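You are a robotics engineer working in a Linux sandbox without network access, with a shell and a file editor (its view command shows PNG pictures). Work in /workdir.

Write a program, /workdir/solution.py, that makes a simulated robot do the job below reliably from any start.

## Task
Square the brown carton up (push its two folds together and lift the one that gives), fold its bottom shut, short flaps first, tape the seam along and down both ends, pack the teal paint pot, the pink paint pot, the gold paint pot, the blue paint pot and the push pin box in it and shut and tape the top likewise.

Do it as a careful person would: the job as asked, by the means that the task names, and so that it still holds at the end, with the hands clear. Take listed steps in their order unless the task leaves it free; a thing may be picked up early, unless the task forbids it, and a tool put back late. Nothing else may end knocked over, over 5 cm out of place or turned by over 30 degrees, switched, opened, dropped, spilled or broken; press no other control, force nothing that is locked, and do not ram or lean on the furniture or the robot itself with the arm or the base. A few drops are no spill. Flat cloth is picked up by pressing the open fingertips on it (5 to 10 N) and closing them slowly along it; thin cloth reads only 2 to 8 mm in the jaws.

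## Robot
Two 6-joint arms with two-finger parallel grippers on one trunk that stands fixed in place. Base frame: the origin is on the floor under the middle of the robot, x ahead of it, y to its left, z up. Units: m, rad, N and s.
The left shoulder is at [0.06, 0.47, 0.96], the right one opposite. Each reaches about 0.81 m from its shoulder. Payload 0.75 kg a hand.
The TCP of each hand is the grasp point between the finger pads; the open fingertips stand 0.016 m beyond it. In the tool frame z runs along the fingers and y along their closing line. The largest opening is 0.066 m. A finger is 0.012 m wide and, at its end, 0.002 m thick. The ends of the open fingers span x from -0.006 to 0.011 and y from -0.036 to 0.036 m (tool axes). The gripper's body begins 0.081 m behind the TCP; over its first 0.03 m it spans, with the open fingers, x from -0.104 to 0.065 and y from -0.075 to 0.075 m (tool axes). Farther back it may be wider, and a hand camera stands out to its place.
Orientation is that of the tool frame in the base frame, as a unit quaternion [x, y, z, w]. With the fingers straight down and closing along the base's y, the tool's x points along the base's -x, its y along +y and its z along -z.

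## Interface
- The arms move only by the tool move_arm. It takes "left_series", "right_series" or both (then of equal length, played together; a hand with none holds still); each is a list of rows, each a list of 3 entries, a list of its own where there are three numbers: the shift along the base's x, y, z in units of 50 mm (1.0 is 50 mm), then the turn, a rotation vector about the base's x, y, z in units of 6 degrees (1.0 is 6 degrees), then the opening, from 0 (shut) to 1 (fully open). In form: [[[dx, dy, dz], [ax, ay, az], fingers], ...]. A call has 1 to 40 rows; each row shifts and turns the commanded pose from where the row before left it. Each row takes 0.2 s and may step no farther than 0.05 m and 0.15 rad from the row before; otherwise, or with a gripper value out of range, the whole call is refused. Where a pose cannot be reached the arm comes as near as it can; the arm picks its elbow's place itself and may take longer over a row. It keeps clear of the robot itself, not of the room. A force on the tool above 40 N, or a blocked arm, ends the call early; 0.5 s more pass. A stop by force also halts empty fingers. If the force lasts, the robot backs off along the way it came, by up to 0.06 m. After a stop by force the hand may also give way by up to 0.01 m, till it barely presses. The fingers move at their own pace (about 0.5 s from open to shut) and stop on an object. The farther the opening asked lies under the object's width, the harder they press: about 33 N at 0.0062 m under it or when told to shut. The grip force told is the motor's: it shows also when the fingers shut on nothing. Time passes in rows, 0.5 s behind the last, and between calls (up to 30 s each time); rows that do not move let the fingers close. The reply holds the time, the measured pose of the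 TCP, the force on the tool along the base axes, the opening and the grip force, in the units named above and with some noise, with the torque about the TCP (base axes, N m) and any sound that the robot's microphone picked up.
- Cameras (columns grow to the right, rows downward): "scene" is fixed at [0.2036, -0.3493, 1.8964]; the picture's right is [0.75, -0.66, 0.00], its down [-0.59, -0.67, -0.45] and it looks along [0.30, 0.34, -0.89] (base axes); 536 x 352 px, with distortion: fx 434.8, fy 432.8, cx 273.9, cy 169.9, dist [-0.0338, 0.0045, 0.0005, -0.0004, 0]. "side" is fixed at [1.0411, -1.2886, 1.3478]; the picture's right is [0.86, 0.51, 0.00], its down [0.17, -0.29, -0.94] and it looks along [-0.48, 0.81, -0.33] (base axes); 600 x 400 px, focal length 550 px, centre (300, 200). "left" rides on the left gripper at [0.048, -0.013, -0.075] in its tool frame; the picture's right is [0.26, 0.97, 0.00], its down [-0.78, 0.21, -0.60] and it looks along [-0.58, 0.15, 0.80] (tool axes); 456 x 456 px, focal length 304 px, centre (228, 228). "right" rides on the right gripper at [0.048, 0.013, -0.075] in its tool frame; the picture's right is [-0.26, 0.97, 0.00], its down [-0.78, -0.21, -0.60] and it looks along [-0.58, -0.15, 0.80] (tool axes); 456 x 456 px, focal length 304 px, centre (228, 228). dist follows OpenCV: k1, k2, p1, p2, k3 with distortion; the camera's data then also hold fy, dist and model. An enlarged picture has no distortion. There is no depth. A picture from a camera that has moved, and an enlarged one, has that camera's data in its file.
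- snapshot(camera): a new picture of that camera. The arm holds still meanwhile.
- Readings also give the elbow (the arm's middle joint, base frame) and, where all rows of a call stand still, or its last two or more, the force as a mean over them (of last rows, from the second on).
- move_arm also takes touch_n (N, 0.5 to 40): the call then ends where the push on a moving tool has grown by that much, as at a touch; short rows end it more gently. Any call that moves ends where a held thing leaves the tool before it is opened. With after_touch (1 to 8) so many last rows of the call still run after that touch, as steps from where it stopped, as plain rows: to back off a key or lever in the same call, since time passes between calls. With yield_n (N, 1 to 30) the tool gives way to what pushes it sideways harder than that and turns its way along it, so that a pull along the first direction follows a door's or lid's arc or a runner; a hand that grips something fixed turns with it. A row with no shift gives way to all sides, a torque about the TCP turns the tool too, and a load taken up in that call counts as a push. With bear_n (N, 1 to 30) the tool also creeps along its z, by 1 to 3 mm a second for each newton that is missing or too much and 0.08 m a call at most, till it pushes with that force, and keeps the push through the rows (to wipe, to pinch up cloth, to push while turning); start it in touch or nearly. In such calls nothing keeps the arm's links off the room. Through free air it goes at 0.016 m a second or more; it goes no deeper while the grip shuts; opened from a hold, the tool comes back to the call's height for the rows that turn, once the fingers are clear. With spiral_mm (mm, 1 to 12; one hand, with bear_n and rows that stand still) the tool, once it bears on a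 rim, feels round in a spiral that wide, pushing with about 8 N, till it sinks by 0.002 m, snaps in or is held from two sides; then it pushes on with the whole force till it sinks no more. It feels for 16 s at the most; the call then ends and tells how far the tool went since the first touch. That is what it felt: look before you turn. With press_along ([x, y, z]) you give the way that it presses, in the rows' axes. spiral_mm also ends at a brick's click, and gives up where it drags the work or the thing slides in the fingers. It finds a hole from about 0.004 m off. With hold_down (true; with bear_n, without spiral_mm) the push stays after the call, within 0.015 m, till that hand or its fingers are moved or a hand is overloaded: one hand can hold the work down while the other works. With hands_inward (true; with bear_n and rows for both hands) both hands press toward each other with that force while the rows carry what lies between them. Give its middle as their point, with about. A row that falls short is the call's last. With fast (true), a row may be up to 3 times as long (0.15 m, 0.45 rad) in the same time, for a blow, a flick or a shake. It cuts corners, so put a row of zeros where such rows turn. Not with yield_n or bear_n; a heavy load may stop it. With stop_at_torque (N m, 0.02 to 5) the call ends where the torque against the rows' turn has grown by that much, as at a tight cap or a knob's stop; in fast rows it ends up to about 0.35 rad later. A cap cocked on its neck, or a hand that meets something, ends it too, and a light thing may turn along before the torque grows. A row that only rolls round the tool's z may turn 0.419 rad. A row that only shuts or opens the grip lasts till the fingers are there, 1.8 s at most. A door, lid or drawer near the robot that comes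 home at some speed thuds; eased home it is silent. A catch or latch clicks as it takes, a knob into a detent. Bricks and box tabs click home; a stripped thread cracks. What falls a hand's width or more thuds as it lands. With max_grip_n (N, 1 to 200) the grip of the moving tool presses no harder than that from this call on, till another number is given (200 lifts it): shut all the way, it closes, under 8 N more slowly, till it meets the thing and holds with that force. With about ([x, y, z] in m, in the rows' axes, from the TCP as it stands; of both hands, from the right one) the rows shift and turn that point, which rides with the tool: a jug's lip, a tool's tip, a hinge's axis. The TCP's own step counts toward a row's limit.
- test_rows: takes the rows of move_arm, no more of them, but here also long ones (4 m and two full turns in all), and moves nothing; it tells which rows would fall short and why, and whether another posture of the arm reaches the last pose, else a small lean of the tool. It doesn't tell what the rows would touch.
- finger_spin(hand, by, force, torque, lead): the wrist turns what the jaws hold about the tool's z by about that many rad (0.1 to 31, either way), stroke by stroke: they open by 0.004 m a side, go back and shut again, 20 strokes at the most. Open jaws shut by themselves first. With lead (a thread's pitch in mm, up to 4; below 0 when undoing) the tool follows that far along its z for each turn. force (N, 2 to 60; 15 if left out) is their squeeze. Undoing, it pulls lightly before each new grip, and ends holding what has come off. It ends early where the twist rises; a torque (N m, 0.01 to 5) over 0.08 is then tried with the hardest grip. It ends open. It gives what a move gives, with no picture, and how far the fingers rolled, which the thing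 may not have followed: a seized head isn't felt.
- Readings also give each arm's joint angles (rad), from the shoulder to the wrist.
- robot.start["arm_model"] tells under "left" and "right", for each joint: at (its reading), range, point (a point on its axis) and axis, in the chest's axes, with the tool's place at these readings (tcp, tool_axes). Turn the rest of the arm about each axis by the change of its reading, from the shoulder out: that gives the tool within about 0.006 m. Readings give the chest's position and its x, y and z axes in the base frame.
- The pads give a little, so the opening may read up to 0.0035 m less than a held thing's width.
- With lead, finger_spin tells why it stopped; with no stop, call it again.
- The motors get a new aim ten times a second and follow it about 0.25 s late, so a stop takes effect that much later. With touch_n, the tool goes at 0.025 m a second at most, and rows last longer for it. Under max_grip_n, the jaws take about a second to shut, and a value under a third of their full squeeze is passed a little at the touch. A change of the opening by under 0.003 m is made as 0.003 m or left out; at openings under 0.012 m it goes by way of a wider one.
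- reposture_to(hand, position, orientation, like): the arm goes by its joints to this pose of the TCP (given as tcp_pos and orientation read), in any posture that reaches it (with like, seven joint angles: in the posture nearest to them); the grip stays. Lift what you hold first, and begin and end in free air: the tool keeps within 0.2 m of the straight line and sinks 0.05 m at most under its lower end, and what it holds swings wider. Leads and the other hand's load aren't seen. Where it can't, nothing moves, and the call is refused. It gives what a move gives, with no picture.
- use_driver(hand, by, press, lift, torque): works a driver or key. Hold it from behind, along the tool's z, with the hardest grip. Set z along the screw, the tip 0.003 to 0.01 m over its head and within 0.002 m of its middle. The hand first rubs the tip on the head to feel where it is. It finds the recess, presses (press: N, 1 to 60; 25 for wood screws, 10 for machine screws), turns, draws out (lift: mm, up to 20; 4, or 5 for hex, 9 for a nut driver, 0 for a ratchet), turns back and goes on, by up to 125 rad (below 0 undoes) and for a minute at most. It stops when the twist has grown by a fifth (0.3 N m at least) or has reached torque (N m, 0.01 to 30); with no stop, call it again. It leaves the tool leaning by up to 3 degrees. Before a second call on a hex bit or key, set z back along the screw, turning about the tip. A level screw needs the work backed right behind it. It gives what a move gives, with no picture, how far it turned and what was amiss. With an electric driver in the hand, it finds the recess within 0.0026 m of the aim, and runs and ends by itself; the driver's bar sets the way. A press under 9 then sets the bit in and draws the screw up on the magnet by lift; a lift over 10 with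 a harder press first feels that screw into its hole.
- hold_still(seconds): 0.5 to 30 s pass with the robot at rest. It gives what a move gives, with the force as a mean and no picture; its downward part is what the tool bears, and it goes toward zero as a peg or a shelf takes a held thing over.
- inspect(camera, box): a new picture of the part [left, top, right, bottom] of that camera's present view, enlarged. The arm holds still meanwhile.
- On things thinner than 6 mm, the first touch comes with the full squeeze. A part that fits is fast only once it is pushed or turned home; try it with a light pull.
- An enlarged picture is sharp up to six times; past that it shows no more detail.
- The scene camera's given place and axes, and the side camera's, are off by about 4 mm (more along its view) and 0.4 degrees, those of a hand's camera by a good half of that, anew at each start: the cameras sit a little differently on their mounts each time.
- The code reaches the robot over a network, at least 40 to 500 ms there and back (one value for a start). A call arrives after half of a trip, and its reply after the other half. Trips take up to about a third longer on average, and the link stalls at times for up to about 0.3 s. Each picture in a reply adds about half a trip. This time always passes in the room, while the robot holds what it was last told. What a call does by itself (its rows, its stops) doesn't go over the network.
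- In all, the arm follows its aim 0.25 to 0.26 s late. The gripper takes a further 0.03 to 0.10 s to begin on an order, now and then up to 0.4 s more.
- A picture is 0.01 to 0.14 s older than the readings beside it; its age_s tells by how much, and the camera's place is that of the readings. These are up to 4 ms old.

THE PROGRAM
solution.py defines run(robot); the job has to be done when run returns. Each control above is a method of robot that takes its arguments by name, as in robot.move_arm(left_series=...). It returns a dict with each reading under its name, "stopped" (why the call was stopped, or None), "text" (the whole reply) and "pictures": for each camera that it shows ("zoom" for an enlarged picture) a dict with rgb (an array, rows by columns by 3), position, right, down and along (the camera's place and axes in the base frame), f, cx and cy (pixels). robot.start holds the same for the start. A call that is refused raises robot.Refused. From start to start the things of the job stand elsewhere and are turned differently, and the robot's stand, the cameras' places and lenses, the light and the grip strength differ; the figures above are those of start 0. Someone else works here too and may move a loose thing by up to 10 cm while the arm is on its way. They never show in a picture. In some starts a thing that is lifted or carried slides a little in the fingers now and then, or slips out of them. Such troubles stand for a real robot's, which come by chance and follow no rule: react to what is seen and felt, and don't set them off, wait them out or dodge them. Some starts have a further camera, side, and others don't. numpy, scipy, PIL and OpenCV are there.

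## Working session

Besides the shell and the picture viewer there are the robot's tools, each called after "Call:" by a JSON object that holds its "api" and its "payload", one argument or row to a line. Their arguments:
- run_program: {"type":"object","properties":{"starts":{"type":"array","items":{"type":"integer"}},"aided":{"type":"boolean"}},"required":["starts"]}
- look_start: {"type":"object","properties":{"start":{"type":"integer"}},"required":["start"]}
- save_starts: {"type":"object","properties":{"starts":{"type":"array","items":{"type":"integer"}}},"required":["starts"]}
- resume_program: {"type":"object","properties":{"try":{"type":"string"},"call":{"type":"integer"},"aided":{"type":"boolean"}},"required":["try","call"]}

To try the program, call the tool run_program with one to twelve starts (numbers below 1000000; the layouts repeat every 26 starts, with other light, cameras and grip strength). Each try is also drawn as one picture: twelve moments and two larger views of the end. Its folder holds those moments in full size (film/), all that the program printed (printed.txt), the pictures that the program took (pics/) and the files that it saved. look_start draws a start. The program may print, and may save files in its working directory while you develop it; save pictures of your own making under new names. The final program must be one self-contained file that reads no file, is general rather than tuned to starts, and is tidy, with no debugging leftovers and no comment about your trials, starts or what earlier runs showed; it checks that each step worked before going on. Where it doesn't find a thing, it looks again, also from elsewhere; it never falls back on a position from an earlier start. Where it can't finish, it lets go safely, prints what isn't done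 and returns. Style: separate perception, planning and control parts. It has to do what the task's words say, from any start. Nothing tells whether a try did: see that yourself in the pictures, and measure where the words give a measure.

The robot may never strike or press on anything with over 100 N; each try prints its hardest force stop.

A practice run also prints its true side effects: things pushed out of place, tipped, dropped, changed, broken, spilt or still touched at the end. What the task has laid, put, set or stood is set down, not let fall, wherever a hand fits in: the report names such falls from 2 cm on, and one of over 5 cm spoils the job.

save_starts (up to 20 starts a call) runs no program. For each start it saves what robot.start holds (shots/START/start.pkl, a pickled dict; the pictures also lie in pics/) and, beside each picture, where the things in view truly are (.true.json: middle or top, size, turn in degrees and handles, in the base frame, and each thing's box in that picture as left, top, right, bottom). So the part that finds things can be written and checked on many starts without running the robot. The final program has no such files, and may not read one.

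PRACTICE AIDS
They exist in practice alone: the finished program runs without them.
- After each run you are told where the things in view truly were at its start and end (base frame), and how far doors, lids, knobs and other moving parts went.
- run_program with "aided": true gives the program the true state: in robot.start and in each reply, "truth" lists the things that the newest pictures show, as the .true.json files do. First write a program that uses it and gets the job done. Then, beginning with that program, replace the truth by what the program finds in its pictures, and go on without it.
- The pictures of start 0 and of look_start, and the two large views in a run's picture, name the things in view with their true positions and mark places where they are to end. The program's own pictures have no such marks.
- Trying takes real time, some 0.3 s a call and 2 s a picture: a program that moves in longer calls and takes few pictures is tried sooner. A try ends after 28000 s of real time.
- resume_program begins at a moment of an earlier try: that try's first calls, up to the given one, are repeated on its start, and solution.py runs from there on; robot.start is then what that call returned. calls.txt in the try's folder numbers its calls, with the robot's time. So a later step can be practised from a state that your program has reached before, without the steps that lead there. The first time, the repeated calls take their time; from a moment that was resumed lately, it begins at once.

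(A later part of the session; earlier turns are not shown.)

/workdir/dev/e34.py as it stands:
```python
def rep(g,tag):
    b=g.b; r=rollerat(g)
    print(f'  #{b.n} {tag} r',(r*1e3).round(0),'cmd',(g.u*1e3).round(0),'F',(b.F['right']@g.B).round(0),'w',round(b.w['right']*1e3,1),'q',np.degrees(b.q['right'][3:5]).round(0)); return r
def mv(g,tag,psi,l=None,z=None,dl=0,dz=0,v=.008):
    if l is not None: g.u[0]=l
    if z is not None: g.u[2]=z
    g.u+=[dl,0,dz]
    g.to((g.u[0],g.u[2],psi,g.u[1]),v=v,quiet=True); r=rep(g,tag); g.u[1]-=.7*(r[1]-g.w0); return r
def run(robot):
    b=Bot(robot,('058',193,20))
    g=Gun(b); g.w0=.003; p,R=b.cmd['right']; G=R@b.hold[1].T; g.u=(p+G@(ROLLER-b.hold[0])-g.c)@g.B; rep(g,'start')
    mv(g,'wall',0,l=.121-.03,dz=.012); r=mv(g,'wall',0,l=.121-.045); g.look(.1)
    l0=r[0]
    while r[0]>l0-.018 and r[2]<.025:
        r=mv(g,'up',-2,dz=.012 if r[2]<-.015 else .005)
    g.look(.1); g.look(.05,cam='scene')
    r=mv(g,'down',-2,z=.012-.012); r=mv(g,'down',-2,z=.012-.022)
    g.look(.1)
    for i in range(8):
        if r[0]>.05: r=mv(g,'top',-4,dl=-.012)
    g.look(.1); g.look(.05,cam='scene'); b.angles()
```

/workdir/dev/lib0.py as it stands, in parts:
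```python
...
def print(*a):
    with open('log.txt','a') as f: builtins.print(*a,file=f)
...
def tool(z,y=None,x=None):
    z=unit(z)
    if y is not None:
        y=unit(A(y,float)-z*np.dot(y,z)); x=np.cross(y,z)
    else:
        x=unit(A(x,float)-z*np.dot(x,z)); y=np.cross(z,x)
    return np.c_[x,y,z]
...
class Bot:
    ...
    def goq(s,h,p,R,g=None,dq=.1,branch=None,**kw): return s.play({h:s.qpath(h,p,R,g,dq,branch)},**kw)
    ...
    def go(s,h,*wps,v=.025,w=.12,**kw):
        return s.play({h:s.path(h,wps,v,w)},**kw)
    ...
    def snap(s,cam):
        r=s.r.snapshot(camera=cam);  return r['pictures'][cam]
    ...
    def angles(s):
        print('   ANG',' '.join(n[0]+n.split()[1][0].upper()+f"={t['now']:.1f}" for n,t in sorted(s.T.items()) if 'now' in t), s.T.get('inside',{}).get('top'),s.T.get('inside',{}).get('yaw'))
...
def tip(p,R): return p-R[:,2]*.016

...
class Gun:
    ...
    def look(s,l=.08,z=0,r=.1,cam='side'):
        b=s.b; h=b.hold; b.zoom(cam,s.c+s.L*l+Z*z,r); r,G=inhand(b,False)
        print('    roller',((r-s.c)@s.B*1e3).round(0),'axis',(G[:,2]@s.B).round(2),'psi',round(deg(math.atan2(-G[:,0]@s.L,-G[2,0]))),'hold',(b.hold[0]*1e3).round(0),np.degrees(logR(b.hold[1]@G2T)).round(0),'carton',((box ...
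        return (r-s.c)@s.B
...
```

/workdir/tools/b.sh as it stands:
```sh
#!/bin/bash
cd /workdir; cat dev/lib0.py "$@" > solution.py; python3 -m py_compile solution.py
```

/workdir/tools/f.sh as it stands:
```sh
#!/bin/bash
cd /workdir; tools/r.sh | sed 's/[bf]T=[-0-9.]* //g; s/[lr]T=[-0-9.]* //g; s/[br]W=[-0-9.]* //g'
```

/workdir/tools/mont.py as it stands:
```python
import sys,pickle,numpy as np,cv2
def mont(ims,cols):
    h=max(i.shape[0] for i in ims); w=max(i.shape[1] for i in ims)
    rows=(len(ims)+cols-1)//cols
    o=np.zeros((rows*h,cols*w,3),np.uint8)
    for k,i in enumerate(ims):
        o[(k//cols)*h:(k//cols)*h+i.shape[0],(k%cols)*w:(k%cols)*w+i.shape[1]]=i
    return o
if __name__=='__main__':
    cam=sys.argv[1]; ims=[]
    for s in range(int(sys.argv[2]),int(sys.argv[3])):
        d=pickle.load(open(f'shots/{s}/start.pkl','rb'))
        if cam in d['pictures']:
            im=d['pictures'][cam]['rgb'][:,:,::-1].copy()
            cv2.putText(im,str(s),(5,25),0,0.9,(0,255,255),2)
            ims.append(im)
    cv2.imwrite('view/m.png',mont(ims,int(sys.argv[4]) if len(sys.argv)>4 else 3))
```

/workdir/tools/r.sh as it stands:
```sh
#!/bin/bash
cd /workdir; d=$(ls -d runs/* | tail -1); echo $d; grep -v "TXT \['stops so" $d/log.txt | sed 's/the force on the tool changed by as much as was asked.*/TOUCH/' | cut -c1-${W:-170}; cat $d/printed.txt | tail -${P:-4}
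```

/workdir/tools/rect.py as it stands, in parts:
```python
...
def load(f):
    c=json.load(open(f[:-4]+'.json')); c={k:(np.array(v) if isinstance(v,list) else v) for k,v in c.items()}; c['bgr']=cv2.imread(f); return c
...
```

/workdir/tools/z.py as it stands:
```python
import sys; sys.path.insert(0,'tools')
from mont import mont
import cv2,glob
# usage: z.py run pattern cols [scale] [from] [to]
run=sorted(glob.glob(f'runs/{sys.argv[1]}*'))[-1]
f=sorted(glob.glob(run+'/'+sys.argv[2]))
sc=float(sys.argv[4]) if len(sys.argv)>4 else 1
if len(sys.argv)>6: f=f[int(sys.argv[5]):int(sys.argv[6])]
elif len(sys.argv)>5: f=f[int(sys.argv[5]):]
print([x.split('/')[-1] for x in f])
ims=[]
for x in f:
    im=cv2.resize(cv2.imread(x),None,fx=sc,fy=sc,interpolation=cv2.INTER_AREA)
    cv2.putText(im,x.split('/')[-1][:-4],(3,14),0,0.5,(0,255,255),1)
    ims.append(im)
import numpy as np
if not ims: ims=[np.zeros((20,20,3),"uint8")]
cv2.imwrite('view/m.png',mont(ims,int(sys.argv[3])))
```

Call:
{"api": "resume_program", "payload": {
  "try": "058_start20",
  "call": 193,
  "aided": true
}}

```text
start 20: the program ran to its end; ended at 449 s after 20 calls; force stops 0; side effects: kit carton back bottom is still touched; kit carton front bottom is still touched; kit gun is still touched; picture: runs/062_start20/film.png
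truly, at the start (base frame, m): brown carton middle [0.43, 0.025, 0.742], turned -90.0 degrees; teal paint pot middle [0.59, 0.215, 0.76], turned -79.0 degrees; brown carton inside top [0.388, 0.025, 0.818], turned -90.0 degrees; pink paint pot middle [0.57, 0.3, 0.76], turned -76.0 degrees; gold paint pot middle [0.605, -0.285, 0.76], turned -99.0 degrees; blue paint pot middle [0.62, -0.37, 0.76], turned -103.0 degrees; push pin box middle [0.45, 0.28, 0.757], turned -87.0 degrees; brown carton back bottom flap middle [0.344, -0.125, 0.751], turned to 0.0 degrees (shut 90.0, open 0.0); brown carton back wall middle [0.43, -0.125, 0.751], turned to 178.0 degrees (shut 90.0, open 0.0); brown carton front bottom flap middle [0.344, 0.025, 0.742], turned to 0.0 degrees (shut 90.0, open 0.0); brown carton left bottom flap middle [0.348, 0.055, 0.748], turned to 0.0 degrees (shut 90.0, open 0.0); brown carton back top flap middle [0.516, -0.125, 0.751], turned to 0.0 degrees (shut 90.0, open 0.0); brown carton left wall middle [0.43, 0.055, 0.748], turned to 2.0 degrees (shut 90.0, open 0.0); brown carton front top flap middle [0.516, 0.025, 0.742], turned to 0.0 degrees (shut 90.0, open 0.0); brown carton left top flap middle [0.512, 0.055, 0.748], turned to 0.0 degrees (shut 90.0, open 0.0); red tape gun middle [0.442, -0.421, 0.769], turned 10.0 degrees
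truly, at the end (base frame, m): brown carton middle [0.397, -0.098, 0.864], turned -33.0 degrees; teal paint pot middle [0.59, 0.215, 0.76], turned -79.0 degrees; brown carton inside top [0.439, -0.033, 0.906], turned -33.0 degrees; pink paint pot middle [0.57, 0.3, 0.76], turned -76.0 degrees; gold paint pot middle [0.605, -0.285, 0.76], turned -99.0 degrees; blue paint pot middle [0.62, -0.37, 0.76], turned -103.0 degrees; push pin box middle [0.447, 0.281, 0.757], turned -88.0 degrees; brown carton left bottom flap middle [0.383, 0.001, 0.908], turned to 90.0 degrees (shut 90.0, open 0.0); brown carton back bottom flap middle [0.465, -0.004, 0.911], turned to 90.3 degrees (shut 90.0, open 0.0); brown carton left wall middle [0.352, 0.024, 0.863], turned to 87.5 degrees (shut 90.0, open 0.0); brown carton front bottom flap middle [0.418, -0.066, 0.912], turned to 90.3 degrees (shut 90.0, open 0.0); red tape gun middle [0.503, -0.079, 1.072], turned -13.0 degrees; brown carton back wall middle [0.486, 0.027, 0.863], turned to 92.5 degrees (shut 90.0, open 0.0); brown carton right bottom flap middle [0.5, -0.071, 0.908], turned to 90.0 degrees (shut 90.0, open 0.0); brown carton left top flap middle [0.352, 0.024, 0.781], turned to -0.5 degrees (shut 90.0, open 0.0); brown carton back top flap middle [0.483, 0.022, 0.777], turned to 8.3 degrees (shut 90.0, open 0.0)
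truly, parts that move: brown carton back bottom flap turns from 90 (shut) to 0 (open) degrees: 0 at the start, 0 to 90.3 on the way, 90.3 at the end; brown carton back wall turns from 90 (shut) to 0 (open) degrees: 178 at the start, 92.5 to 178 on the way, 92.5 at the end; brown carton front bottom flap turns from 90 (shut) to 0 (open) degrees: 0 at the start, 0 to 90.3 on the way, 90.3 at the end; brown carton left bottom flap turns from 90 (shut) to 0 (open) degrees: 0 at the start, 0 to 90 on the way, 90 at the end; brown carton back top flap turns from 90 (shut) to 0 (open) degrees: 0 at the start, 0 to 8.3 on the way, 8.3 at the end; brown carton left wall turns from 90 (shut) to 0 (open) degrees: 2 at the start, 2 to 87.5 on the way, 87.5 at the end; brown carton front top flap turns from 90 (shut) to 0 (open) degrees: 0 at the start, 0 to 0 on the way, 0 at the end; brown carton left top flap turns from 90 (shut) to 0 (open) degrees: 0 at the start, -0.6 to 0 on the way, -0.5 at the end
```

```bash
cd /workdir && W=260 P=3 tools/f.sh; python3 tools/z.py 062 'pics/*zoom.png' 3 0.7
```

```text
runs/062_start20
   inhand [-61.  -13.1 -16.3] [  4.2 -40.6  -6. ] roller [ 545.6 -109.6  865.4] axis [-0.535 -0.844  0.048] gx [-0.16  0.04 -0.99]
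  #194 start r [131.  -5. -49.] cmd [134.  -0. -44.] F [-4. -5. -3.] w 19.4 q [31. 63.]
  #195 wall r [117. -13. -52.] cmd [ 91.  -0. -32.] F [12. 13. -2.] w 19.6 q [21. 48.]
   TXT ['heard: rip']
  #196 wall r [115.  -9. -48.] cmd [ 76.  11. -32.] F [ 3. -7. -9.] w 19.8 q [18. 47.]
    roller [124. -13. -47.] axis [ 0.05 -1.    0.05] psi -5 hold [-58. -10. -17.] [  9. -41. -11.] carton [0. 0.] -33.0
   TXT ['heard: rip']
  #198 up r [115.   1. -30.] cmd [ 76.  19. -20.] F [  0. -14.  -9.] w 19.8 q [14. 49.]
   TXT ['heard: rip']
  #199 up r [114.   4. -17.] cmd [76. 20. -8.] F [  0. -15. -11.] w 19.8 q [14. 52.]
  #200 up r [114.   4.  -4.] cmd [76. 20.  4.] F [ -0. -13.  -8.] w 19.8 q [13. 54.]
   TXT ['heard: rip']
  #201 up r [102.  11.   8.] cmd [76. 19.  9.] F [ -1. -10.  -4.] w 19.8 q [13. 55.]
  #202 up r [78. 16.  9.] cmd [76. 13. 14.] F [ 5. 15.  6.] w 19.8 q [14. 56.]
    roller [84. 17. 11.] axis [ 0.03 -1.    0.  ] psi -4 hold [-58. -12. -17.] [  6. -41.  -9.] carton [0. 0.] -33.0
    roller [86. 18. 11.] axis [-0.01 -1.    0.  ] psi -5 hold [-58. -12. -17.] [  4. -41.  -9.] carton [0. 0.] -33.0
   TXT ['heard: rip']
  #205 down r [76. 12.  9.] cmd [76.  4.  0.] F [ 4. 10. 10.] w 19.6 q [15. 51.]
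  #206 down r [76.  9.  9.] cmd [ 76.  -3. -10.] F [ 3. 10. 11.] w 19.6 q [16. 48.]
    roller [81. 10. 11.] axis [ 0.02 -1.   -0.05] psi -4 hold [-58. -11. -17.] [  6. -41.  -8.] carton [1. 1.] -33.0
  #208 top r [74.  1.  8.] cmd [ 64.  -7. -10.] F [ 4.  9. 11.] w 19.6 q [13. 45.]
  #209 top r [69.  1.  8.] cmd [ 52.  -6. -10.] F [ 5.  6. 12.] w 19.6 q [11. 45.]
   TXT ['heard: rip']
  #210 top r [56.  3.  7.] cmd [ 40.  -4. -10.] F [ 5.  7. 12.] w 19.6 q [10. 44.]
   TXT ['heard: rip']
  #211 top r [43.  3.  7.] cmd [ 28.  -4. -10.] F [ 3.  7. 11.] w 19.6 q [ 8. 43.]
    roller [45.  2. 12.] axis [ 0.03 -1.   -0.04] psi -7 hold [-56. -10. -17.] [  7. -41.  -9.] carton [0. 1.] -33.0
    roller [45.  2. 12.] axis [ 0.03 -1.   -0.04] psi -7 hold [-56. -10. -17.] [  7. -41.  -9.] carton [0. 1.] -33.0
   ANG bB=90.3 fB=90.3 lB=90.0 lW=87.5 rB=90.0 [0.439, -0.033, 0.906] -33.0
['260_zoom.png', '266_zoom.png', '267_zoom.png', '270_zoom.png', '275_zoom.png', '276_zoom.png']
```

View /workdir/view/m.png

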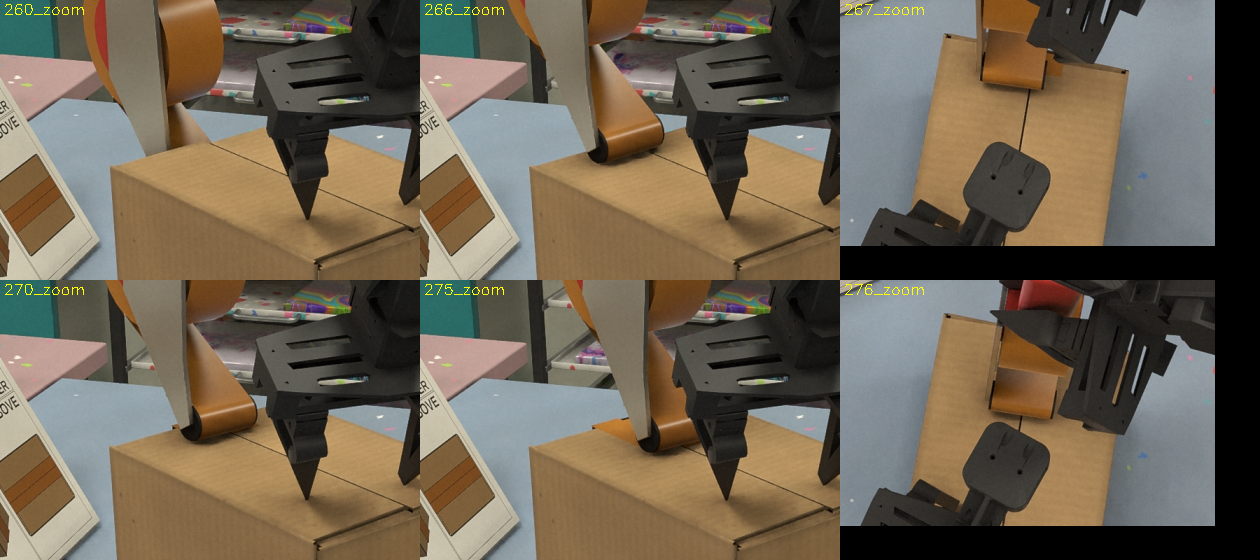

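```bash
cd /workdir && python3 - <<'EOF'
s=open('dev/e34.py').read()
i=s.index("def run(robot)")
s=s[:i]+'''def run(robot):
    b=Bot(robot,('062',213,20))
    g=Gun(b); g.w0=.003; p,R=b.cmd['right']; G=R@b.hold[1].T; g.u=(p+G@(ROLLER-b.hold[0])-g.c)@g.B; rep(g,'start')
    R=tool(-Z*.72-g.W*.6+g.L*.3,x=-g.W); p=b.cmd['left'][0]
    b.go('left',(p+Z*.07,),(p+Z*.07+g.W*.1,)); b.snap('side'); b.angles(); s=g.c+g.W*.062+g.L*.0
    b.goq('left',tip(s+Z*.04,R),R,0,branch=1); b.go('left',(tip(s-Z*.03,R),),v=.01); g.look(0,r=.16); b.angles()
    psi=lambda l: np.interp(l,[-.1,-.05,.04],[-45,-30,-5])
    r=rep(g,'top')
    for i in range(25):
        if r[2]<-.002 or r[0]<-.125: break
        r=mv(g,'top',psi(r[0]),dl=-.015 if r[0]>-.075 else -.006)
        if i==5: g.look(-.05,r=.14)
    g.look(-.08,r=.14); g.look(-.05,cam='scene',r=.16); b.angles()
'''
open('dev/e35.py','w').write(s)
EOF
tools/b.sh dev/e35.py; python3 -c "
import pickle;print(pickle.load(open('runs/062_start20/calls.pkl','rb'))[-1][3])"; tail -2 runs/062_start20/calls.txt
```

```text
211
212 448.0 s inspect
213 448.4 s inspect
```

Call:
{"api": "resume_program", "payload": {
  "try": "062_start20",
  "call": 213,
  "aided": true
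}}

```text
start 20: the program ran to its end; ended at 477 s after 20 calls; force stops 0; side effects: kit carton back bottom is still touched; kit gun is still touched; picture: runs/063_start20/film.png
truly, at the start (base frame, m): brown carton middle [0.43, 0.025, 0.742], turned -90.0 degrees; teal paint pot middle [0.59, 0.215, 0.76], turned -79.0 degrees; brown carton inside top [0.388, 0.025, 0.818], turned -90.0 degrees; pink paint pot middle [0.57, 0.3, 0.76], turned -76.0 degrees; gold paint pot middle [0.605, -0.285, 0.76], turned -99.0 degrees; blue paint pot middle [0.62, -0.37, 0.76], turned -103.0 degrees; push pin box middle [0.45, 0.28, 0.757], turned -87.0 degrees; brown carton back bottom flap middle [0.344, -0.125, 0.751], turned to 0.0 degrees (shut 90.0, open 0.0); brown carton back wall middle [0.43, -0.125, 0.751], turned to 178.0 degrees (shut 90.0, open 0.0); brown carton front bottom flap middle [0.344, 0.025, 0.742], turned to 0.0 degrees (shut 90.0, open 0.0); brown carton left bottom flap middle [0.348, 0.055, 0.748], turned to 0.0 degrees (shut 90.0, open 0.0); brown carton back top flap middle [0.516, -0.125, 0.751], turned to 0.0 degrees (shut 90.0, open 0.0); brown carton left wall middle [0.43, 0.055, 0.748], turned to 2.0 degrees (shut 90.0, open 0.0); brown carton front top flap middle [0.516, 0.025, 0.742], turned to 0.0 degrees (shut 90.0, open 0.0); brown carton left top flap middle [0.512, 0.055, 0.748], turned to 0.0 degrees (shut 90.0, open 0.0); red tape gun middle [0.442, -0.421, 0.769], turned 10.0 degrees
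truly, at the end (base frame, m): brown carton middle [0.389, -0.104, 0.864], turned -34.0 degrees; teal paint pot middle [0.59, 0.215, 0.76], turned -79.0 degrees; brown carton inside top [0.432, -0.04, 0.906], turned -34.0 degrees; pink paint pot middle [0.57, 0.3, 0.76], turned -76.0 degrees; gold paint pot middle [0.605, -0.285, 0.76], turned -99.0 degrees; blue paint pot middle [0.62, -0.37, 0.76], turned -103.0 degrees; push pin box middle [0.447, 0.281, 0.757], turned -88.0 degrees; brown carton back bottom flap middle [0.459, -0.012, 0.912], turned to 90.3 degrees (shut 90.0, open 0.0); brown carton back wall middle [0.48, 0.02, 0.864], turned to 92.6 degrees (shut 90.0, open 0.0); red tape gun middle [0.296, 0.063, 1.053], turned -34.0 degrees; brown carton right bottom flap middle [0.492, -0.079, 0.908], turned to 90.0 degrees (shut 90.0, open 0.0); brown carton left bottom flap middle [0.377, -0.005, 0.908], turned to 90.0 degrees (shut 90.0, open 0.0); brown carton front bottom flap middle [0.41, -0.072, 0.912], turned to 90.3 degrees (shut 90.0, open 0.0); brown carton right wall middle [0.523, -0.102, 0.864], turned to 87.4 degrees (shut 90.0, open 0.0); brown carton left wall middle [0.346, 0.018, 0.864], turned to 87.4 degrees (shut 90.0, open 0.0); brown carton back top flap middle [0.48, 0.019, 0.778], turned to 0.4 degrees (shut 90.0, open 0.0)
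truly, parts that move: brown carton back bottom flap turns from 90 (shut) to 0 (open) degrees: 0 at the start, 0 to 90.3 on the way, 90.3 at the end; brown carton back wall turns from 90 (shut) to 0 (open) degrees: 178 at the start, 92.5 to 178 on the way, 92.6 at the end; brown carton front bottom flap turns from 90 (shut) to 0 (open) degrees: 0 at the start, 0 to 90.3 on the way, 90.3 at the end; brown carton left bottom flap turns from 90 (shut) to 0 (open) degrees: 0 at the start, 0 to 90 on the way, 90 at the end; brown carton back top flap turns from 90 (shut) to 0 (open) degrees: 0 at the start, 0 to 8.3 on the way, 0.4 at the end; brown carton left wall turns from 90 (shut) to 0 (open) degrees: 2 at the start, 2 to 87.5 on the way, 87.4 at the end; brown carton front top flap turns from 90 (shut) to 0 (open) degrees: 0 at the start, 0 to 0 on the way, 0 at the end; brown carton left top flap turns from 90 (shut) to 0 (open) degrees: 0 at the start, -0.6 to 0 on the way, -0.5 at the end
```

```bash
cd /workdir && W=260 P=3 tools/f.sh; python3 tools/z.py 063 'pics/*zoom.png' 3 0.7
```

```text
runs/063_start20
   inhand [-55.9  -9.8 -17.1] [  7.1 -41.1  -8.5] roller [477.2 -57.1 925.6] axis [-0.518 -0.855 -0.037] gx [ 0.12 -0.03 -0.99]
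  #214 start r [45.  1. 12.] cmd [30. -6. -6.] F [ 4.  7. 12.] w 19.6 q [ 8. 43.]
#215 l p 450 103 957 e 6 -5 -8 | 2 0 1 F 8 -7 0 w 65.9
   ANG bB=90.3 fB=90.3 lB=90.0 lW=87.5 rB=90.0 [0.433, -0.037, 0.906] -34.0
   q [-0.73  0.33  1.5  -0.09  0.88  0.21] -> [-0.62  0.66  1.08 -0.73  1.11 -1.24]
#217 l p 475 26 963 e 1 -4 -3 | 3 1 -1 F -11 8 -1 w 0.0
#218 l p 477 22 922 e 3 -8 26 | 0 0 -1 F -1 3 17 w 0.0
    roller [37. -6. 11.] axis [-0.02 -1.    0.  ] psi -6 hold [-56. -10. -17.] [  5. -39.  -7.] carton [-3. -9.] -34.0
   ANG bB=90.3 fB=90.3 lB=90.0 lW=87.5 [0.431, -0.039, 0.906] -34.0
  #219 top r [39.  0. 11.] cmd [30. -6. -6.] F [ 2.  3. 10.] w 19.6 q [ 8. 43.]
   TXT ['heard: rip']
  #220 top r [29.  1. 10.] cmd [15. -6. -6.] F [ 3.  7. 10.] w 19.4 q [ 1. 43.]
   TXT ['heard: rip']
  #221 top r [15.  1.  9.] cmd [-0. -5. -6.] F [3. 6. 9.] w 19.4 q [-6. 42.]
   TXT ['heard: rip']
  #222 top r [-1.  2.  8.] cmd [-15.  -3.  -6.] F [2. 5. 9.] w 19.4 q [-16.  42.]
   TXT ['heard: rip']
  #223 top r [-19.   1.   7.] cmd [-30.  -3.  -6.] F [1. 2. 6.] w 19.4 q [-26.  43.]
   TXT ['heard: rip']
  #224 top r [-34.  -0.   5.] cmd [-45.  -1.  -6.] F [ 1. -1.  4.] w 19.4 q [-36.  46.]
  #225 top r [-45.   0.   5.] cmd [-60.   1.  -6.] F [ 3. -8.  1.] w 19.4 q [-44.  49.]
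    roller [-52.  -1.  11.] axis [-0.03 -1.    0.  ] psi -27 hold [-48. -10. -17.] [  7. -40.  -7.] carton [ -3. -10.] -34.0
   TXT ['heard: rip']
  #227 top r [-60.   2.   4.] cmd [-75.   3.  -6.] F [ 3. -9.  1.] w 19.4 q [-48.  52.]
   TXT ['heard: rip']
  #228 top r [-77.   2.   3.] cmd [-90.   3.  -6.] F [ 4. -8.  0.] w 19.4 q [-54.  56.]
   TXT ['heard: rip']
  #229 top r [-83.   3.   3.] cmd [-96.   4.  -6.] F [ 6. -8. -1.] w 19.4 q [-59.  59.]
  #230 top r [-88.   4.   3.] cmd [-102.    4.   -6.] F [  6. -10.   0.] w 19.4 q [-61.  61.]
  #231 top r [-104.    3.   -3.] cmd [-108.    4.   -6.] F [ 3. -9. -6.] w 19.4 q [-61.  62.]
    roller [-119.    2.   -1.] axis [-0.02 -1.   -0.  ] psi -40 hold [-46.  -7. -18.] [  7. -40.  -6.] carton [ -2. -10.] -34.0
    roller [-119.    2.   -2.] axis [-0.02 -1.   -0.  ] psi -40 hold [-47.  -7. -18.] [  7. -40.  -6.] carton [ -2. -10.] -34.0
   ANG bB=90.3 fB=90.3 lB=90.0 lW=87.4 rB=90.0 [0.432, -0.04, 0.906] -34.0
['277_zoom.png', '284_zoom.png', '291_zoom.png', '298_zoom.png', '299_zoom.png']
```

View /workdir/view/m.png

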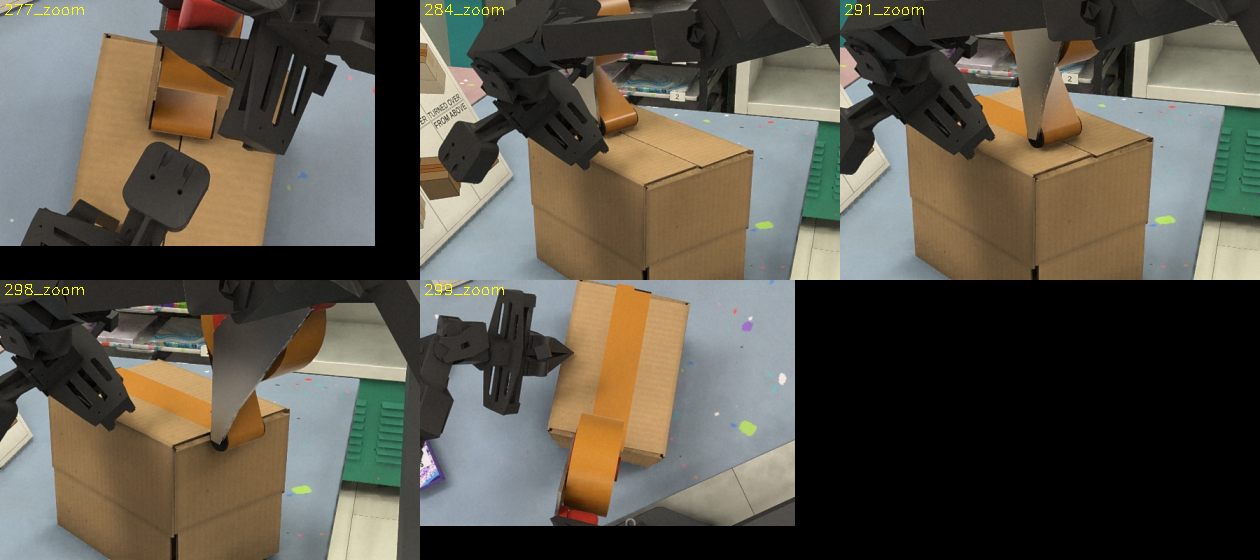

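```bash
cd /workdir && python3 - <<'EOF'
s=open('dev/e34.py').read()
i=s.index("def run(robot)")
s=s[:i]+'''def run(robot):
    b=Bot(robot,('063',233,20))
    g=Gun(b); g.w0=.002; p,R=b.cmd['right']; G=R@b.hold[1].T; g.u=(p+G@(ROLLER-b.hold[0])-g.c)@g.B; rep(g,'start')
    r=mv(g,'edge',-52,l=-.125,z=-.02); g.look(-.1,-.02)
    r=mv(g,'press',-52,l=-.105); r=mv(g,'press',-52,l=-.095);  g.look(-.1,-.02)
    for i in range(10):
        if r[2]<-.052: break
        r=mv(g,'wall',-52,dz=-.012)
    g.look(-.1,-.04)
    for psi in (-45,-38,-30,-22):
        r=mv(g,'cut',psi); g.look(-.1,-.04)
        if any('snap' in x or 'cut' in x for x in getattr(b,'heard',[])): break
    r=mv(g,'off',psi,dl=-.05); r=mv(g,'off',psi,dl=-.03); g.look(-.1,-.04); g.look(-.05,cam='scene',r=.2); b.angles()
'''
open('dev/e36.py','w').write(s)
EOF
tools/b.sh dev/e36.py; tail -2 runs/063_start20/calls.txt
```

```text
232 476.0 s inspect
233 476.4 s inspect
```

Call:
{"api": "resume_program", "payload": {
  "try": "063_start20",
  "call": 233,
  "aided": true
}}

```text
start 20: the program ran to its end; ended at 500 s after 22 calls; force stops 0; side effects: kit carton back bottom is still touched; kit gun is still touched; picture: runs/064_start20/film.png
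truly, at the start (base frame, m): brown carton middle [0.43, 0.025, 0.742], turned -90.0 degrees; teal paint pot middle [0.59, 0.215, 0.76], turned -79.0 degrees; brown carton inside top [0.388, 0.025, 0.818], turned -90.0 degrees; pink paint pot middle [0.57, 0.3, 0.76], turned -76.0 degrees; gold paint pot middle [0.605, -0.285, 0.76], turned -99.0 degrees; blue paint pot middle [0.62, -0.37, 0.76], turned -103.0 degrees; push pin box middle [0.45, 0.28, 0.757], turned -87.0 degrees; brown carton back bottom flap middle [0.344, -0.125, 0.751], turned to 0.0 degrees (shut 90.0, open 0.0); brown carton back wall middle [0.43, -0.125, 0.751], turned to 178.0 degrees (shut 90.0, open 0.0); brown carton front bottom flap middle [0.344, 0.025, 0.742], turned to 0.0 degrees (shut 90.0, open 0.0); brown carton left bottom flap middle [0.348, 0.055, 0.748], turned to 0.0 degrees (shut 90.0, open 0.0); brown carton back top flap middle [0.516, -0.125, 0.751], turned to 0.0 degrees (shut 90.0, open 0.0); brown carton left wall middle [0.43, 0.055, 0.748], turned to 2.0 degrees (shut 90.0, open 0.0); brown carton front top flap middle [0.516, 0.025, 0.742], turned to 0.0 degrees (shut 90.0, open 0.0); brown carton left top flap middle [0.512, 0.055, 0.748], turned to 0.0 degrees (shut 90.0, open 0.0); red tape gun middle [0.442, -0.421, 0.769], turned 10.0 degrees
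truly, at the end (base frame, m): brown carton middle [0.393, -0.106, 0.864], turned -33.0 degrees; teal paint pot middle [0.59, 0.215, 0.76], turned -79.0 degrees; brown carton inside top [0.435, -0.042, 0.906], turned -33.0 degrees; pink paint pot middle [0.57, 0.3, 0.76], turned -76.0 degrees; gold paint pot middle [0.605, -0.285, 0.76], turned -99.0 degrees; blue paint pot middle [0.62, -0.37, 0.76], turned -103.0 degrees; push pin box middle [0.447, 0.281, 0.757], turned -88.0 degrees; brown carton back bottom flap middle [0.462, -0.013, 0.912], turned to 90.2 degrees (shut 90.0, open 0.0); brown carton back wall middle [0.483, 0.018, 0.864], turned to 92.5 degrees (shut 90.0, open 0.0); red tape gun middle [0.281, 0.063, 0.994], turned -47.0 degrees; brown carton right bottom flap middle [0.496, -0.08, 0.908], turned to 89.9 degrees (shut 90.0, open 0.0); brown carton left bottom flap middle [0.38, -0.007, 0.908], turned to 89.9 degrees (shut 90.0, open 0.0); brown carton front bottom flap middle [0.414, -0.074, 0.912], turned to 90.2 degrees (shut 90.0, open 0.0); brown carton right wall middle [0.527, -0.103, 0.864], turned to 87.5 degrees (shut 90.0, open 0.0); brown carton left wall middle [0.349, 0.015, 0.864], turned to 87.5 degrees (shut 90.0, open 0.0); brown carton back top flap middle [0.482, 0.018, 0.778], turned to 0.7 degrees (shut 90.0, open 0.0)
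truly, parts that move: brown carton back bottom flap turns from 90 (shut) to 0 (open) degrees: 0 at the start, 0 to 90.3 on the way, 90.2 at the end; brown carton back wall turns from 90 (shut) to 0 (open) degrees: 178 at the start, 92.5 to 178 on the way, 92.5 at the end; brown carton front bottom flap turns from 90 (shut) to 0 (open) degrees: 0 at the start, 0 to 90.3 on the way, 90.2 at the end; brown carton left bottom flap turns from 90 (shut) to 0 (open) degrees: 0 at the start, 0 to 90 on the way, 89.9 at the end; brown carton back top flap turns from 90 (shut) to 0 (open) degrees: 0 at the start, 0 to 8.3 on the way, 0.7 at the end; brown carton left wall turns from 90 (shut) to 0 (open) degrees: 2 at the start, 2 to 87.5 on the way, 87.5 at the end; brown carton front top flap turns from 90 (shut) to 0 (open) degrees: 0 at the start, 0 to 0 on the way, 0 at the end; brown carton left top flap turns from 90 (shut) to 0 (open) degrees: 0 at the start, -0.5 to 0 on the way, -0.5 at the end
```

```bash
cd /workdir && W=260 P=3 tools/f.sh; python3 tools/z.py 064 'pics/*zoom.png' 4 0.6
```

```text
runs/064_start20
   inhand [-43.8 -11.8 -18. ] [  6.3 -41.   -6.7] roller [339.8  33.2 912.4] axis [-0.565 -0.825 -0.001] gx [ 0.53 -0.36 -0.76]
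  #234 start r [-117.    9.   -2.] cmd [-117.   11.    2.] F [ 1. -1. -2.] w 19.4 q [-61.  62.]
  #235 edge r [-119.    6.  -27.] cmd [-125.   11.  -20.] F [  8. -11.  -5.] w 19.4 q [-71.  68.]
    roller [-121.    9.  -24.] axis [-0.01 -1.    0.  ] psi -52 hold [-41. -14. -17.] [  5. -41.  -6.] carton [0. 0.] -34.0
  #237 press r [-108.    4.  -39.] cmd [-105.    8.  -20.] F [-9. 14. -5.] w 19.4 q [-72.  66.]
  #238 press r [-102.    3.  -38.] cmd [-95.   7. -20.] F [-10.  12.  -6.] w 19.4 q [-72.  65.]
    roller [-117.    2.  -48.] axis [-0.04 -1.   -0.  ] psi -47 hold [-42. -13. -18.] [  5. -40.  -0.] carton [0. 0.] -34.0
  #240 wall r [-101.    3.  -45.] cmd [-95.   7. -32.] F [-6.  8. -3.] w 19.4 q [-73.  64.]
  #241 wall r [-101.    3.  -51.] cmd [-95.   6. -44.] F [-6.  6. -2.] w 19.4 q [-74.  64.]
  #242 wall r [-101.    3.  -59.] cmd [-95.   6. -56.] F [-3.  2. -1.] w 19.4 q [-75.  63.]
    roller [-118.    2.  -69.] axis [-0.03 -1.   -0.02] psi -46 hold [-42. -11. -18.] [  6. -40.  -1.] carton [ 1. -1.] -34.0
  #244 cut r [-105.    2.  -70.] cmd [-95.   5. -56.] F [-9. 10. -5.] w 19.4 q [-71.  59.]
    roller [-122.   -0.  -79.] axis [-0.04 -1.   -0.  ] psi -41 hold [-43. -12. -18.] [  5. -39.  -1.] carton [ 1. -0.] -34.0
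  #246 cut r [-113.    3.  -68.] cmd [-95.   5. -56.] F [-9. 10. -4.] w 19.4 q [-65.  54.]
    roller [-131.   -1.  -77.] axis [-0.02 -1.    0.02] psi -33 hold [-45.  -9. -18.] [  6. -39.  -1.] carton [2. 0.] -34.0
  #248 cut r [-123.    4.  -63.] cmd [-95.   4. -56.] F [-10.  10.  -1.] w 19.4 q [-58.  48.]
    roller [-142.   -2.  -73.] axis [-0.03 -1.    0.02] psi -24 hold [-48.  -9. -18.] [  6. -38.  -1.] carton [ 3. -1.] -34.0
  #250 cut r [-131.    5.  -57.] cmd [-95.   3. -56.] F [-11.   8.   1.] w 19.4 q [-48.  43.]
    roller [-151.   -4.  -65.] axis [ 0.01 -1.    0.03] psi -16 hold [-50.  -8. -18.] [  7. -38.  -2.] carton [4. 0.] -34.0
  #252 off r [-139.   -8.  -63.] cmd [-145.    1.  -56.] F [  6. -10.  -5.] w 19.4 q [-50.  49.]
   TXT ['heard: snap']
  #253 off r [-168.   -0.  -63.] cmd [-175.    7.  -56.] F [  5. -11.  -5.] w 19.4 q [-50.  52.]
    roller [-188.   -7.  -70.] axis [-0.06 -1.    0.05] psi -18 hold [-49.  -9. -18.] [  6. -38.  -1.] carton [4. 0.] -33.0
    roller [-188.   -7.  -70.] axis [-0.06 -1.    0.05] psi -18 hold [-49.  -9. -18.] [  6. -38.  -1.] carton [4. 0.] -33.0
   ANG bB=90.2 fB=90.2 lB=89.9 lW=87.5 rB=89.9 [0.435, -0.042, 0.906] -33.0
['300_zoom.png', '303_zoom.png', '306_zoom.png', '310_zoom.png', '312_zoom.png', '314_zoom.png', '316_zoom.png', '318_zoom.png', '321_zoom.png', '322_zoom.png']
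```

View /workdir/view/m.png

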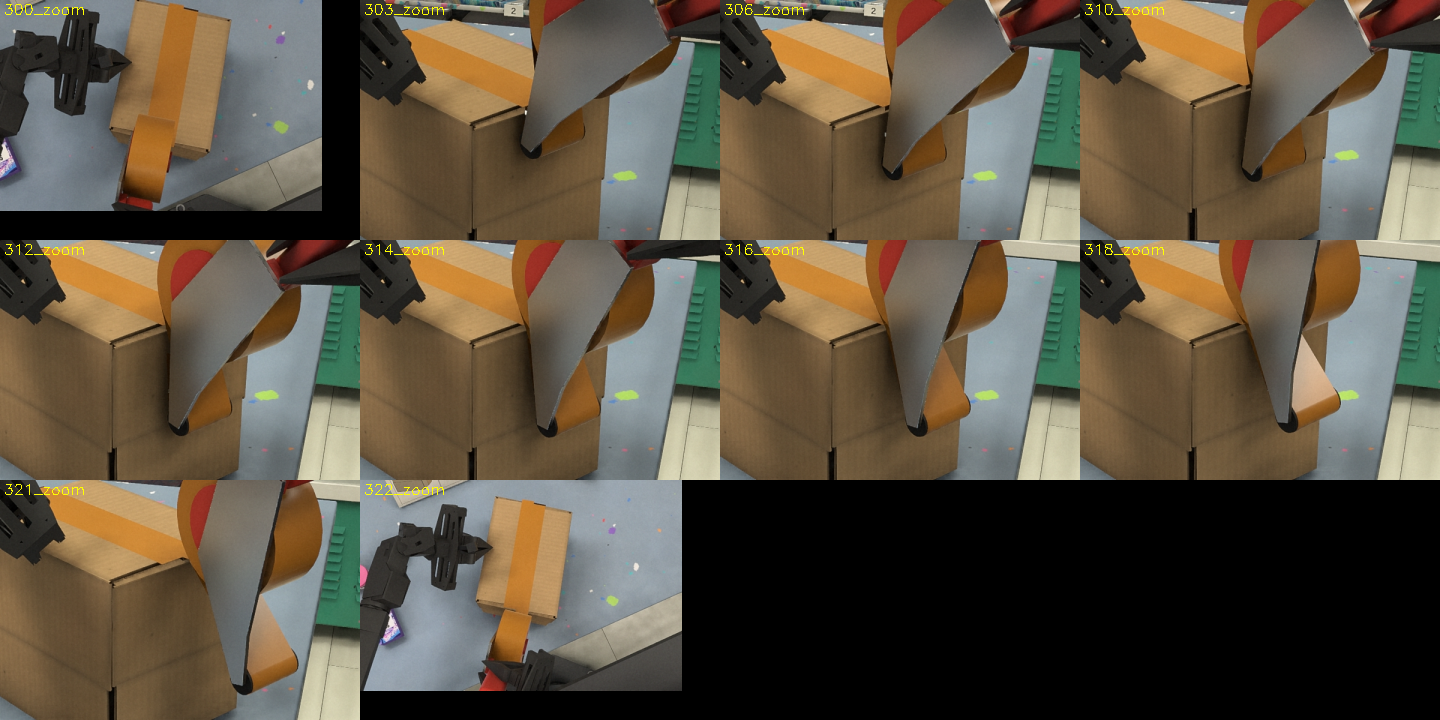

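```bash
cd /workdir && python3 - <<'EOF'
s=open('dev/e34.py').read()
i=s.index("def run(robot)")
s=s[:i]+'''def run(robot):
    b=Bot(robot,('063',233,20))
    g=Gun(b); g.w0=.005; p,R=b.cmd['right']; G=R@b.hold[1].T; g.u=(p+G@(ROLLER-b.hold[0])-g.c)@g.B; rep(g,'start')
    r=mv(g,'edge',-50,l=-.11,z=-.002); g.look(-.1,-.02)
    for l in (-.1,-.09,-.08): r=mv(g,'press',-54,l=l)
    g.look(-.1,-.02)
    for i in range(10):
        if r[2]<-.042: break
        r=mv(g,'wall',-54,dz=-.01)
    g.look(-.1,-.04)
    for psi in (-47,-40,-33,-26):
        r=mv(g,'cut',psi,dz=.002); g.look(-.1,-.04)
        if any('snap' in x or 'cut' in x for x in getattr(b,'heard',[])): break
    for i in range(6): r=mv(g,'off',psi,dl=-.02)
    g.look(-.1,-.04); g.look(-.05,cam='scene',r=.2); b.angles()
'''
open('dev/e36.py','w').write(s)
EOF
tools/b.sh dev/e36.py
```

```text
(no output)
```

Call:
{"api": "resume_program", "payload": {
  "try": "063_start20",
  "call": 233,
  "aided": true
}}

```text
start 20: the program ran to its end; ended at 506 s after 28 calls; force stops 0; side effects: kit carton back bottom is still touched; kit gun is still touched; picture: runs/065_start20/film.png
truly, at the start (base frame, m): brown carton middle [0.43, 0.025, 0.742], turned -90.0 degrees; teal paint pot middle [0.59, 0.215, 0.76], turned -79.0 degrees; brown carton inside top [0.388, 0.025, 0.818], turned -90.0 degrees; pink paint pot middle [0.57, 0.3, 0.76], turned -76.0 degrees; gold paint pot middle [0.605, -0.285, 0.76], turned -99.0 degrees; blue paint pot middle [0.62, -0.37, 0.76], turned -103.0 degrees; push pin box middle [0.45, 0.28, 0.757], turned -87.0 degrees; brown carton back bottom flap middle [0.344, -0.125, 0.751], turned to 0.0 degrees (shut 90.0, open 0.0); brown carton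 back wall middle [0.43, -0.125, 0.751], turned to 178.0 degrees (shut 90.0, open 0.0); brown carton front bottom flap middle [0.344, 0.025, 0.742], turned to 0.0 degrees (shut 90.0, open 0.0); brown carton left bottom flap middle [0.348, 0.055, 0.748], turned to 0.0 degrees (shut 90.0, open 0.0); brown carton back top flap middle [0.516, -0.125, 0.751], turned to 0.0 degrees (shut 90.0, open 0.0); brown carton left wall middle [0.43, 0.055, 0.748], turned to 2.0 degrees (shut 90.0, open 0.0); brown carton front top flap middle [0.516, 0.025, 0.742], turned to 0.0 degrees (shut 90.0, open 0.0); brown carton left top flap middle [0.512, 0.055, 0.748], turned to 0.0 degrees (shut 90.0, open 0.0); red tape gun middle [0.442, -0.421, 0.769], turned 10.0 degrees
truly, at the end (base frame, m): brown carton middle [0.392, -0.106, 0.864], turned -34.0 degrees; teal paint pot middle [0.59, 0.215, 0.76], turned -79.0 degrees; brown carton inside top [0.434, -0.042, 0.906], turned -34.0 degrees; pink paint pot middle [0.57, 0.3, 0.76], turned -76.0 degrees; gold paint pot middle [0.605, -0.285, 0.76], turned -99.0 degrees; blue paint pot middle [0.62, -0.37, 0.76], turned -103.0 degrees; push pin box middle [0.447, 0.281, 0.757], turned -88.0 degrees; brown carton back bottom flap middle [0.461, -0.013, 0.912], turned to 90.1 degrees (shut 90.0, open 0.0); brown carton back wall middle [0.482, 0.019, 0.864], turned to 92.5 degrees (shut 90.0, open 0.0); red tape gun middle [0.255, 0.086, 1.016], turned -45.0 degrees; brown carton right bottom flap middle [0.495, -0.08, 0.908], turned to 89.9 degrees (shut 90.0, open 0.0); brown carton left bottom flap middle [0.379, -0.007, 0.908], turned to 89.9 degrees (shut 90.0, open 0.0); brown carton front bottom flap middle [0.413, -0.074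, 0.912], turned to 90.2 degrees (shut 90.0, open 0.0); brown carton right wall middle [0.526, -0.103, 0.864], turned to 87.5 degrees (shut 90.0, open 0.0); brown carton left wall middle [0.348, 0.016, 0.864], turned to 87.5 degrees (shut 90.0, open 0.0); brown carton back top flap middle [0.482, 0.018, 0.778], turned to 0.7 degrees (shut 90.0, open 0.0)
truly, parts that move: brown carton back bottom flap turns from 90 (shut) to 0 (open) degrees: 0 at the start, 0 to 90.3 on the way, 90.1 at the end; brown carton back wall turns from 90 (shut) to 0 (open) degrees: 178 at the start, 92.5 to 178 on the way, 92.5 at the end; brown carton front bottom flap turns from 90 (shut) to 0 (open) degrees: 0 at the start, 0 to 90.3 on the way, 90.2 at the end; brown carton left bottom flap turns from 90 (shut) to 0 (open) degrees: 0 at the start, 0 to 90 on the way, 89.9 at the end; brown carton back top flap turns from 90 (shut) to 0 (open) degrees: 0 at the start, 0 to 0.7 on the way, 0.7 at the end; brown carton left wall turns from 90 (shut) to 0 (open) degrees: 2 at the start, 2 to 87.5 on the way, 87.5 at the end; brown carton front top flap turns from 90 (shut) to 0 (open) degrees: 0 at the start, 0 to 0 on the way, 0 at the end; brown carton left top flap turns from 90 (shut) to 0 (open) degrees: 0 at the start, -0.5 to 0 on the way, -0.5 at the end
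```

```bash
cd /workdir && W=260 P=3 tools/f.sh; python3 tools/z.py 065 'pics/*zoom.png' 4 0.6
```

```text
runs/065_start20
   inhand [-43.8 -11.8 -18. ] [  6.3 -41.   -6.7] roller [339.8  33.2 912.4] axis [-0.565 -0.825 -0.001] gx [ 0.53 -0.36 -0.76]
  #234 start r [-117.    9.   -2.] cmd [-117.   11.    2.] F [ 1. -1. -2.] w 19.4 q [-61.  62.]
  #235 edge r [-108.    7.  -10.] cmd [-110.   11.   -2.] F [  7. -11.  -5.] w 19.4 q [-69.  66.]
    roller [-117.   10.  -15.] axis [-0.03 -1.   -0.02] psi -47 hold [-42. -14. -18.] [  5. -41.  -3.] carton [0. 0.] -34.0
  #237 press r [-103.    9.   -5.] cmd [-100.    9.   -2.] F [-1.  3. -0.] w 19.4 q [-72.  67.]
  #238 press r [-101.    4.  -20.] cmd [-90.   7.  -2.] F [-10.  12.  -4.] w 19.4 q [-72.  66.]
  #239 press r [-100.    5.  -22.] cmd [-80.   7.  -2.] F [-11.  12.  -4.] w 19.4 q [-73.  65.]
    roller [-117.    1.  -32.] axis [-0.04 -1.   -0.  ] psi -48 hold [-42. -14. -18.] [  5. -39.   0.] carton [2. 0.] -34.0
  #241 wall r [-99.   5. -27.] cmd [-80.   7. -12.] F [-9. 11. -4.] w 19.4 q [-73.  64.]
  #242 wall r [-99.   5. -33.] cmd [-80.   7. -22.] F [-8.  8. -3.] w 19.4 q [-74.  64.]
  #243 wall r [-99.   6. -39.] cmd [-80.   7. -32.] F [-6.  4. -2.] w 19.4 q [-75.  63.]
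  #244 wall r [-98.   5. -45.] cmd [-80.   6. -42.] F [-5.  1. -0.] w 19.4 q [-76.  63.]
    roller [-117.    2.  -57.] axis [-0.03 -1.   -0.02] psi -47 hold [-42. -12. -18.] [  6. -39.   0.] carton [2. 0.] -34.0
  #246 cut r [-98.   4. -57.] cmd [-80.   6. -40.] F [-10.  11.  -6.] w 19.4 q [-71.  59.]
    roller [-115.   -1.  -67.] axis [-0.04 -1.    0.02] psi -42 hold [-43. -11. -18.] [  6. -39.  -1.] carton [2. 0.] -34.0
  #248 cut r [-101.    7.  -51.] cmd [-80.   7. -38.] F [-10.  10.  -4.] w 19.4 q [-65.  55.]
    roller [-120.   -0.  -61.] axis [-0.04 -1.    0.02] psi -35 hold [-45. -10. -18.] [  6. -38.  -1.] carton [2. 0.] -34.0
  #250 cut r [-107.    6.  -47.] cmd [-80.   6. -36.] F [-9. 10. -2.] w 19.4 q [-58.  50.]
    roller [-126.   -1.  -56.] axis [-0.05 -1.    0.02] psi -27 hold [-47.  -9. -18.] [  5. -38.  -0.] carton [2. 0.] -34.0
  #252 cut r [-110.    6.  -42.] cmd [-80.   5. -34.] F [-9.  8.  0.] w 19.4 q [-50.  46.]
    roller [-132.   -2.  -50.] axis [-0.03 -1.    0.04] psi -19 hold [-49.  -9. -18.] [  6. -38.  -0.] carton [ 3. -1.] -34.0
  #254 off r [-107.    0.  -38.] cmd [-100.    4.  -34.] F [  2. -10.  -4.] w 19.4 q [-50.  48.]
  #255 off r [-116.    0.  -41.] cmd [-120.    8.  -34.] F [  5. -10.  -6.] w 19.4 q [-50.  51.]
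  #256 off r [-135.    4.  -42.] cmd [-140.   11.  -34.] F [  6. -11.  -6.] w 19.4 q [-50.  54.]
  #257 off r [-155.    5.  -41.] cmd [-160.   12.  -34.] F [  6. -11.  -6.] w 19.4 q [-50.  56.]
  #258 off r [-175.    5.  -42.] cmd [-180.   12.  -34.] F [  6. -11.  -6.] w 19.4 q [-50.  58.]
  #259 off r [-194.    5.  -41.] cmd [-200.   12.  -34.] F [  7. -13.  -7.] w 19.4 q [-50.  61.]
    roller [-213.   -0.  -49.] axis [-0.08 -1.    0.04] psi -21 hold [-48. -10. -19.] [  5. -38.  -0.] carton [ 3. -1.] -34.0
    roller [-213.   -0.  -49.] axis [-0.08 -1.    0.04] psi -21 hold [-48. -10. -19.] [  5. -38.  -0.] carton [ 3. -1.] -34.0
   ANG bB=90.1 fB=90.2 lB=89.9 lW=87.5 rB=89.9 [0.434, -0.042, 0.906] -34.0
['301_zoom.png', '304_zoom.png', '308_zoom.png', '313_zoom.png', '315_zoom.png', '317_zoom.png', '319_zoom.png', '321_zoom.png', '329_zoom.png', '330_zoom.png']
```

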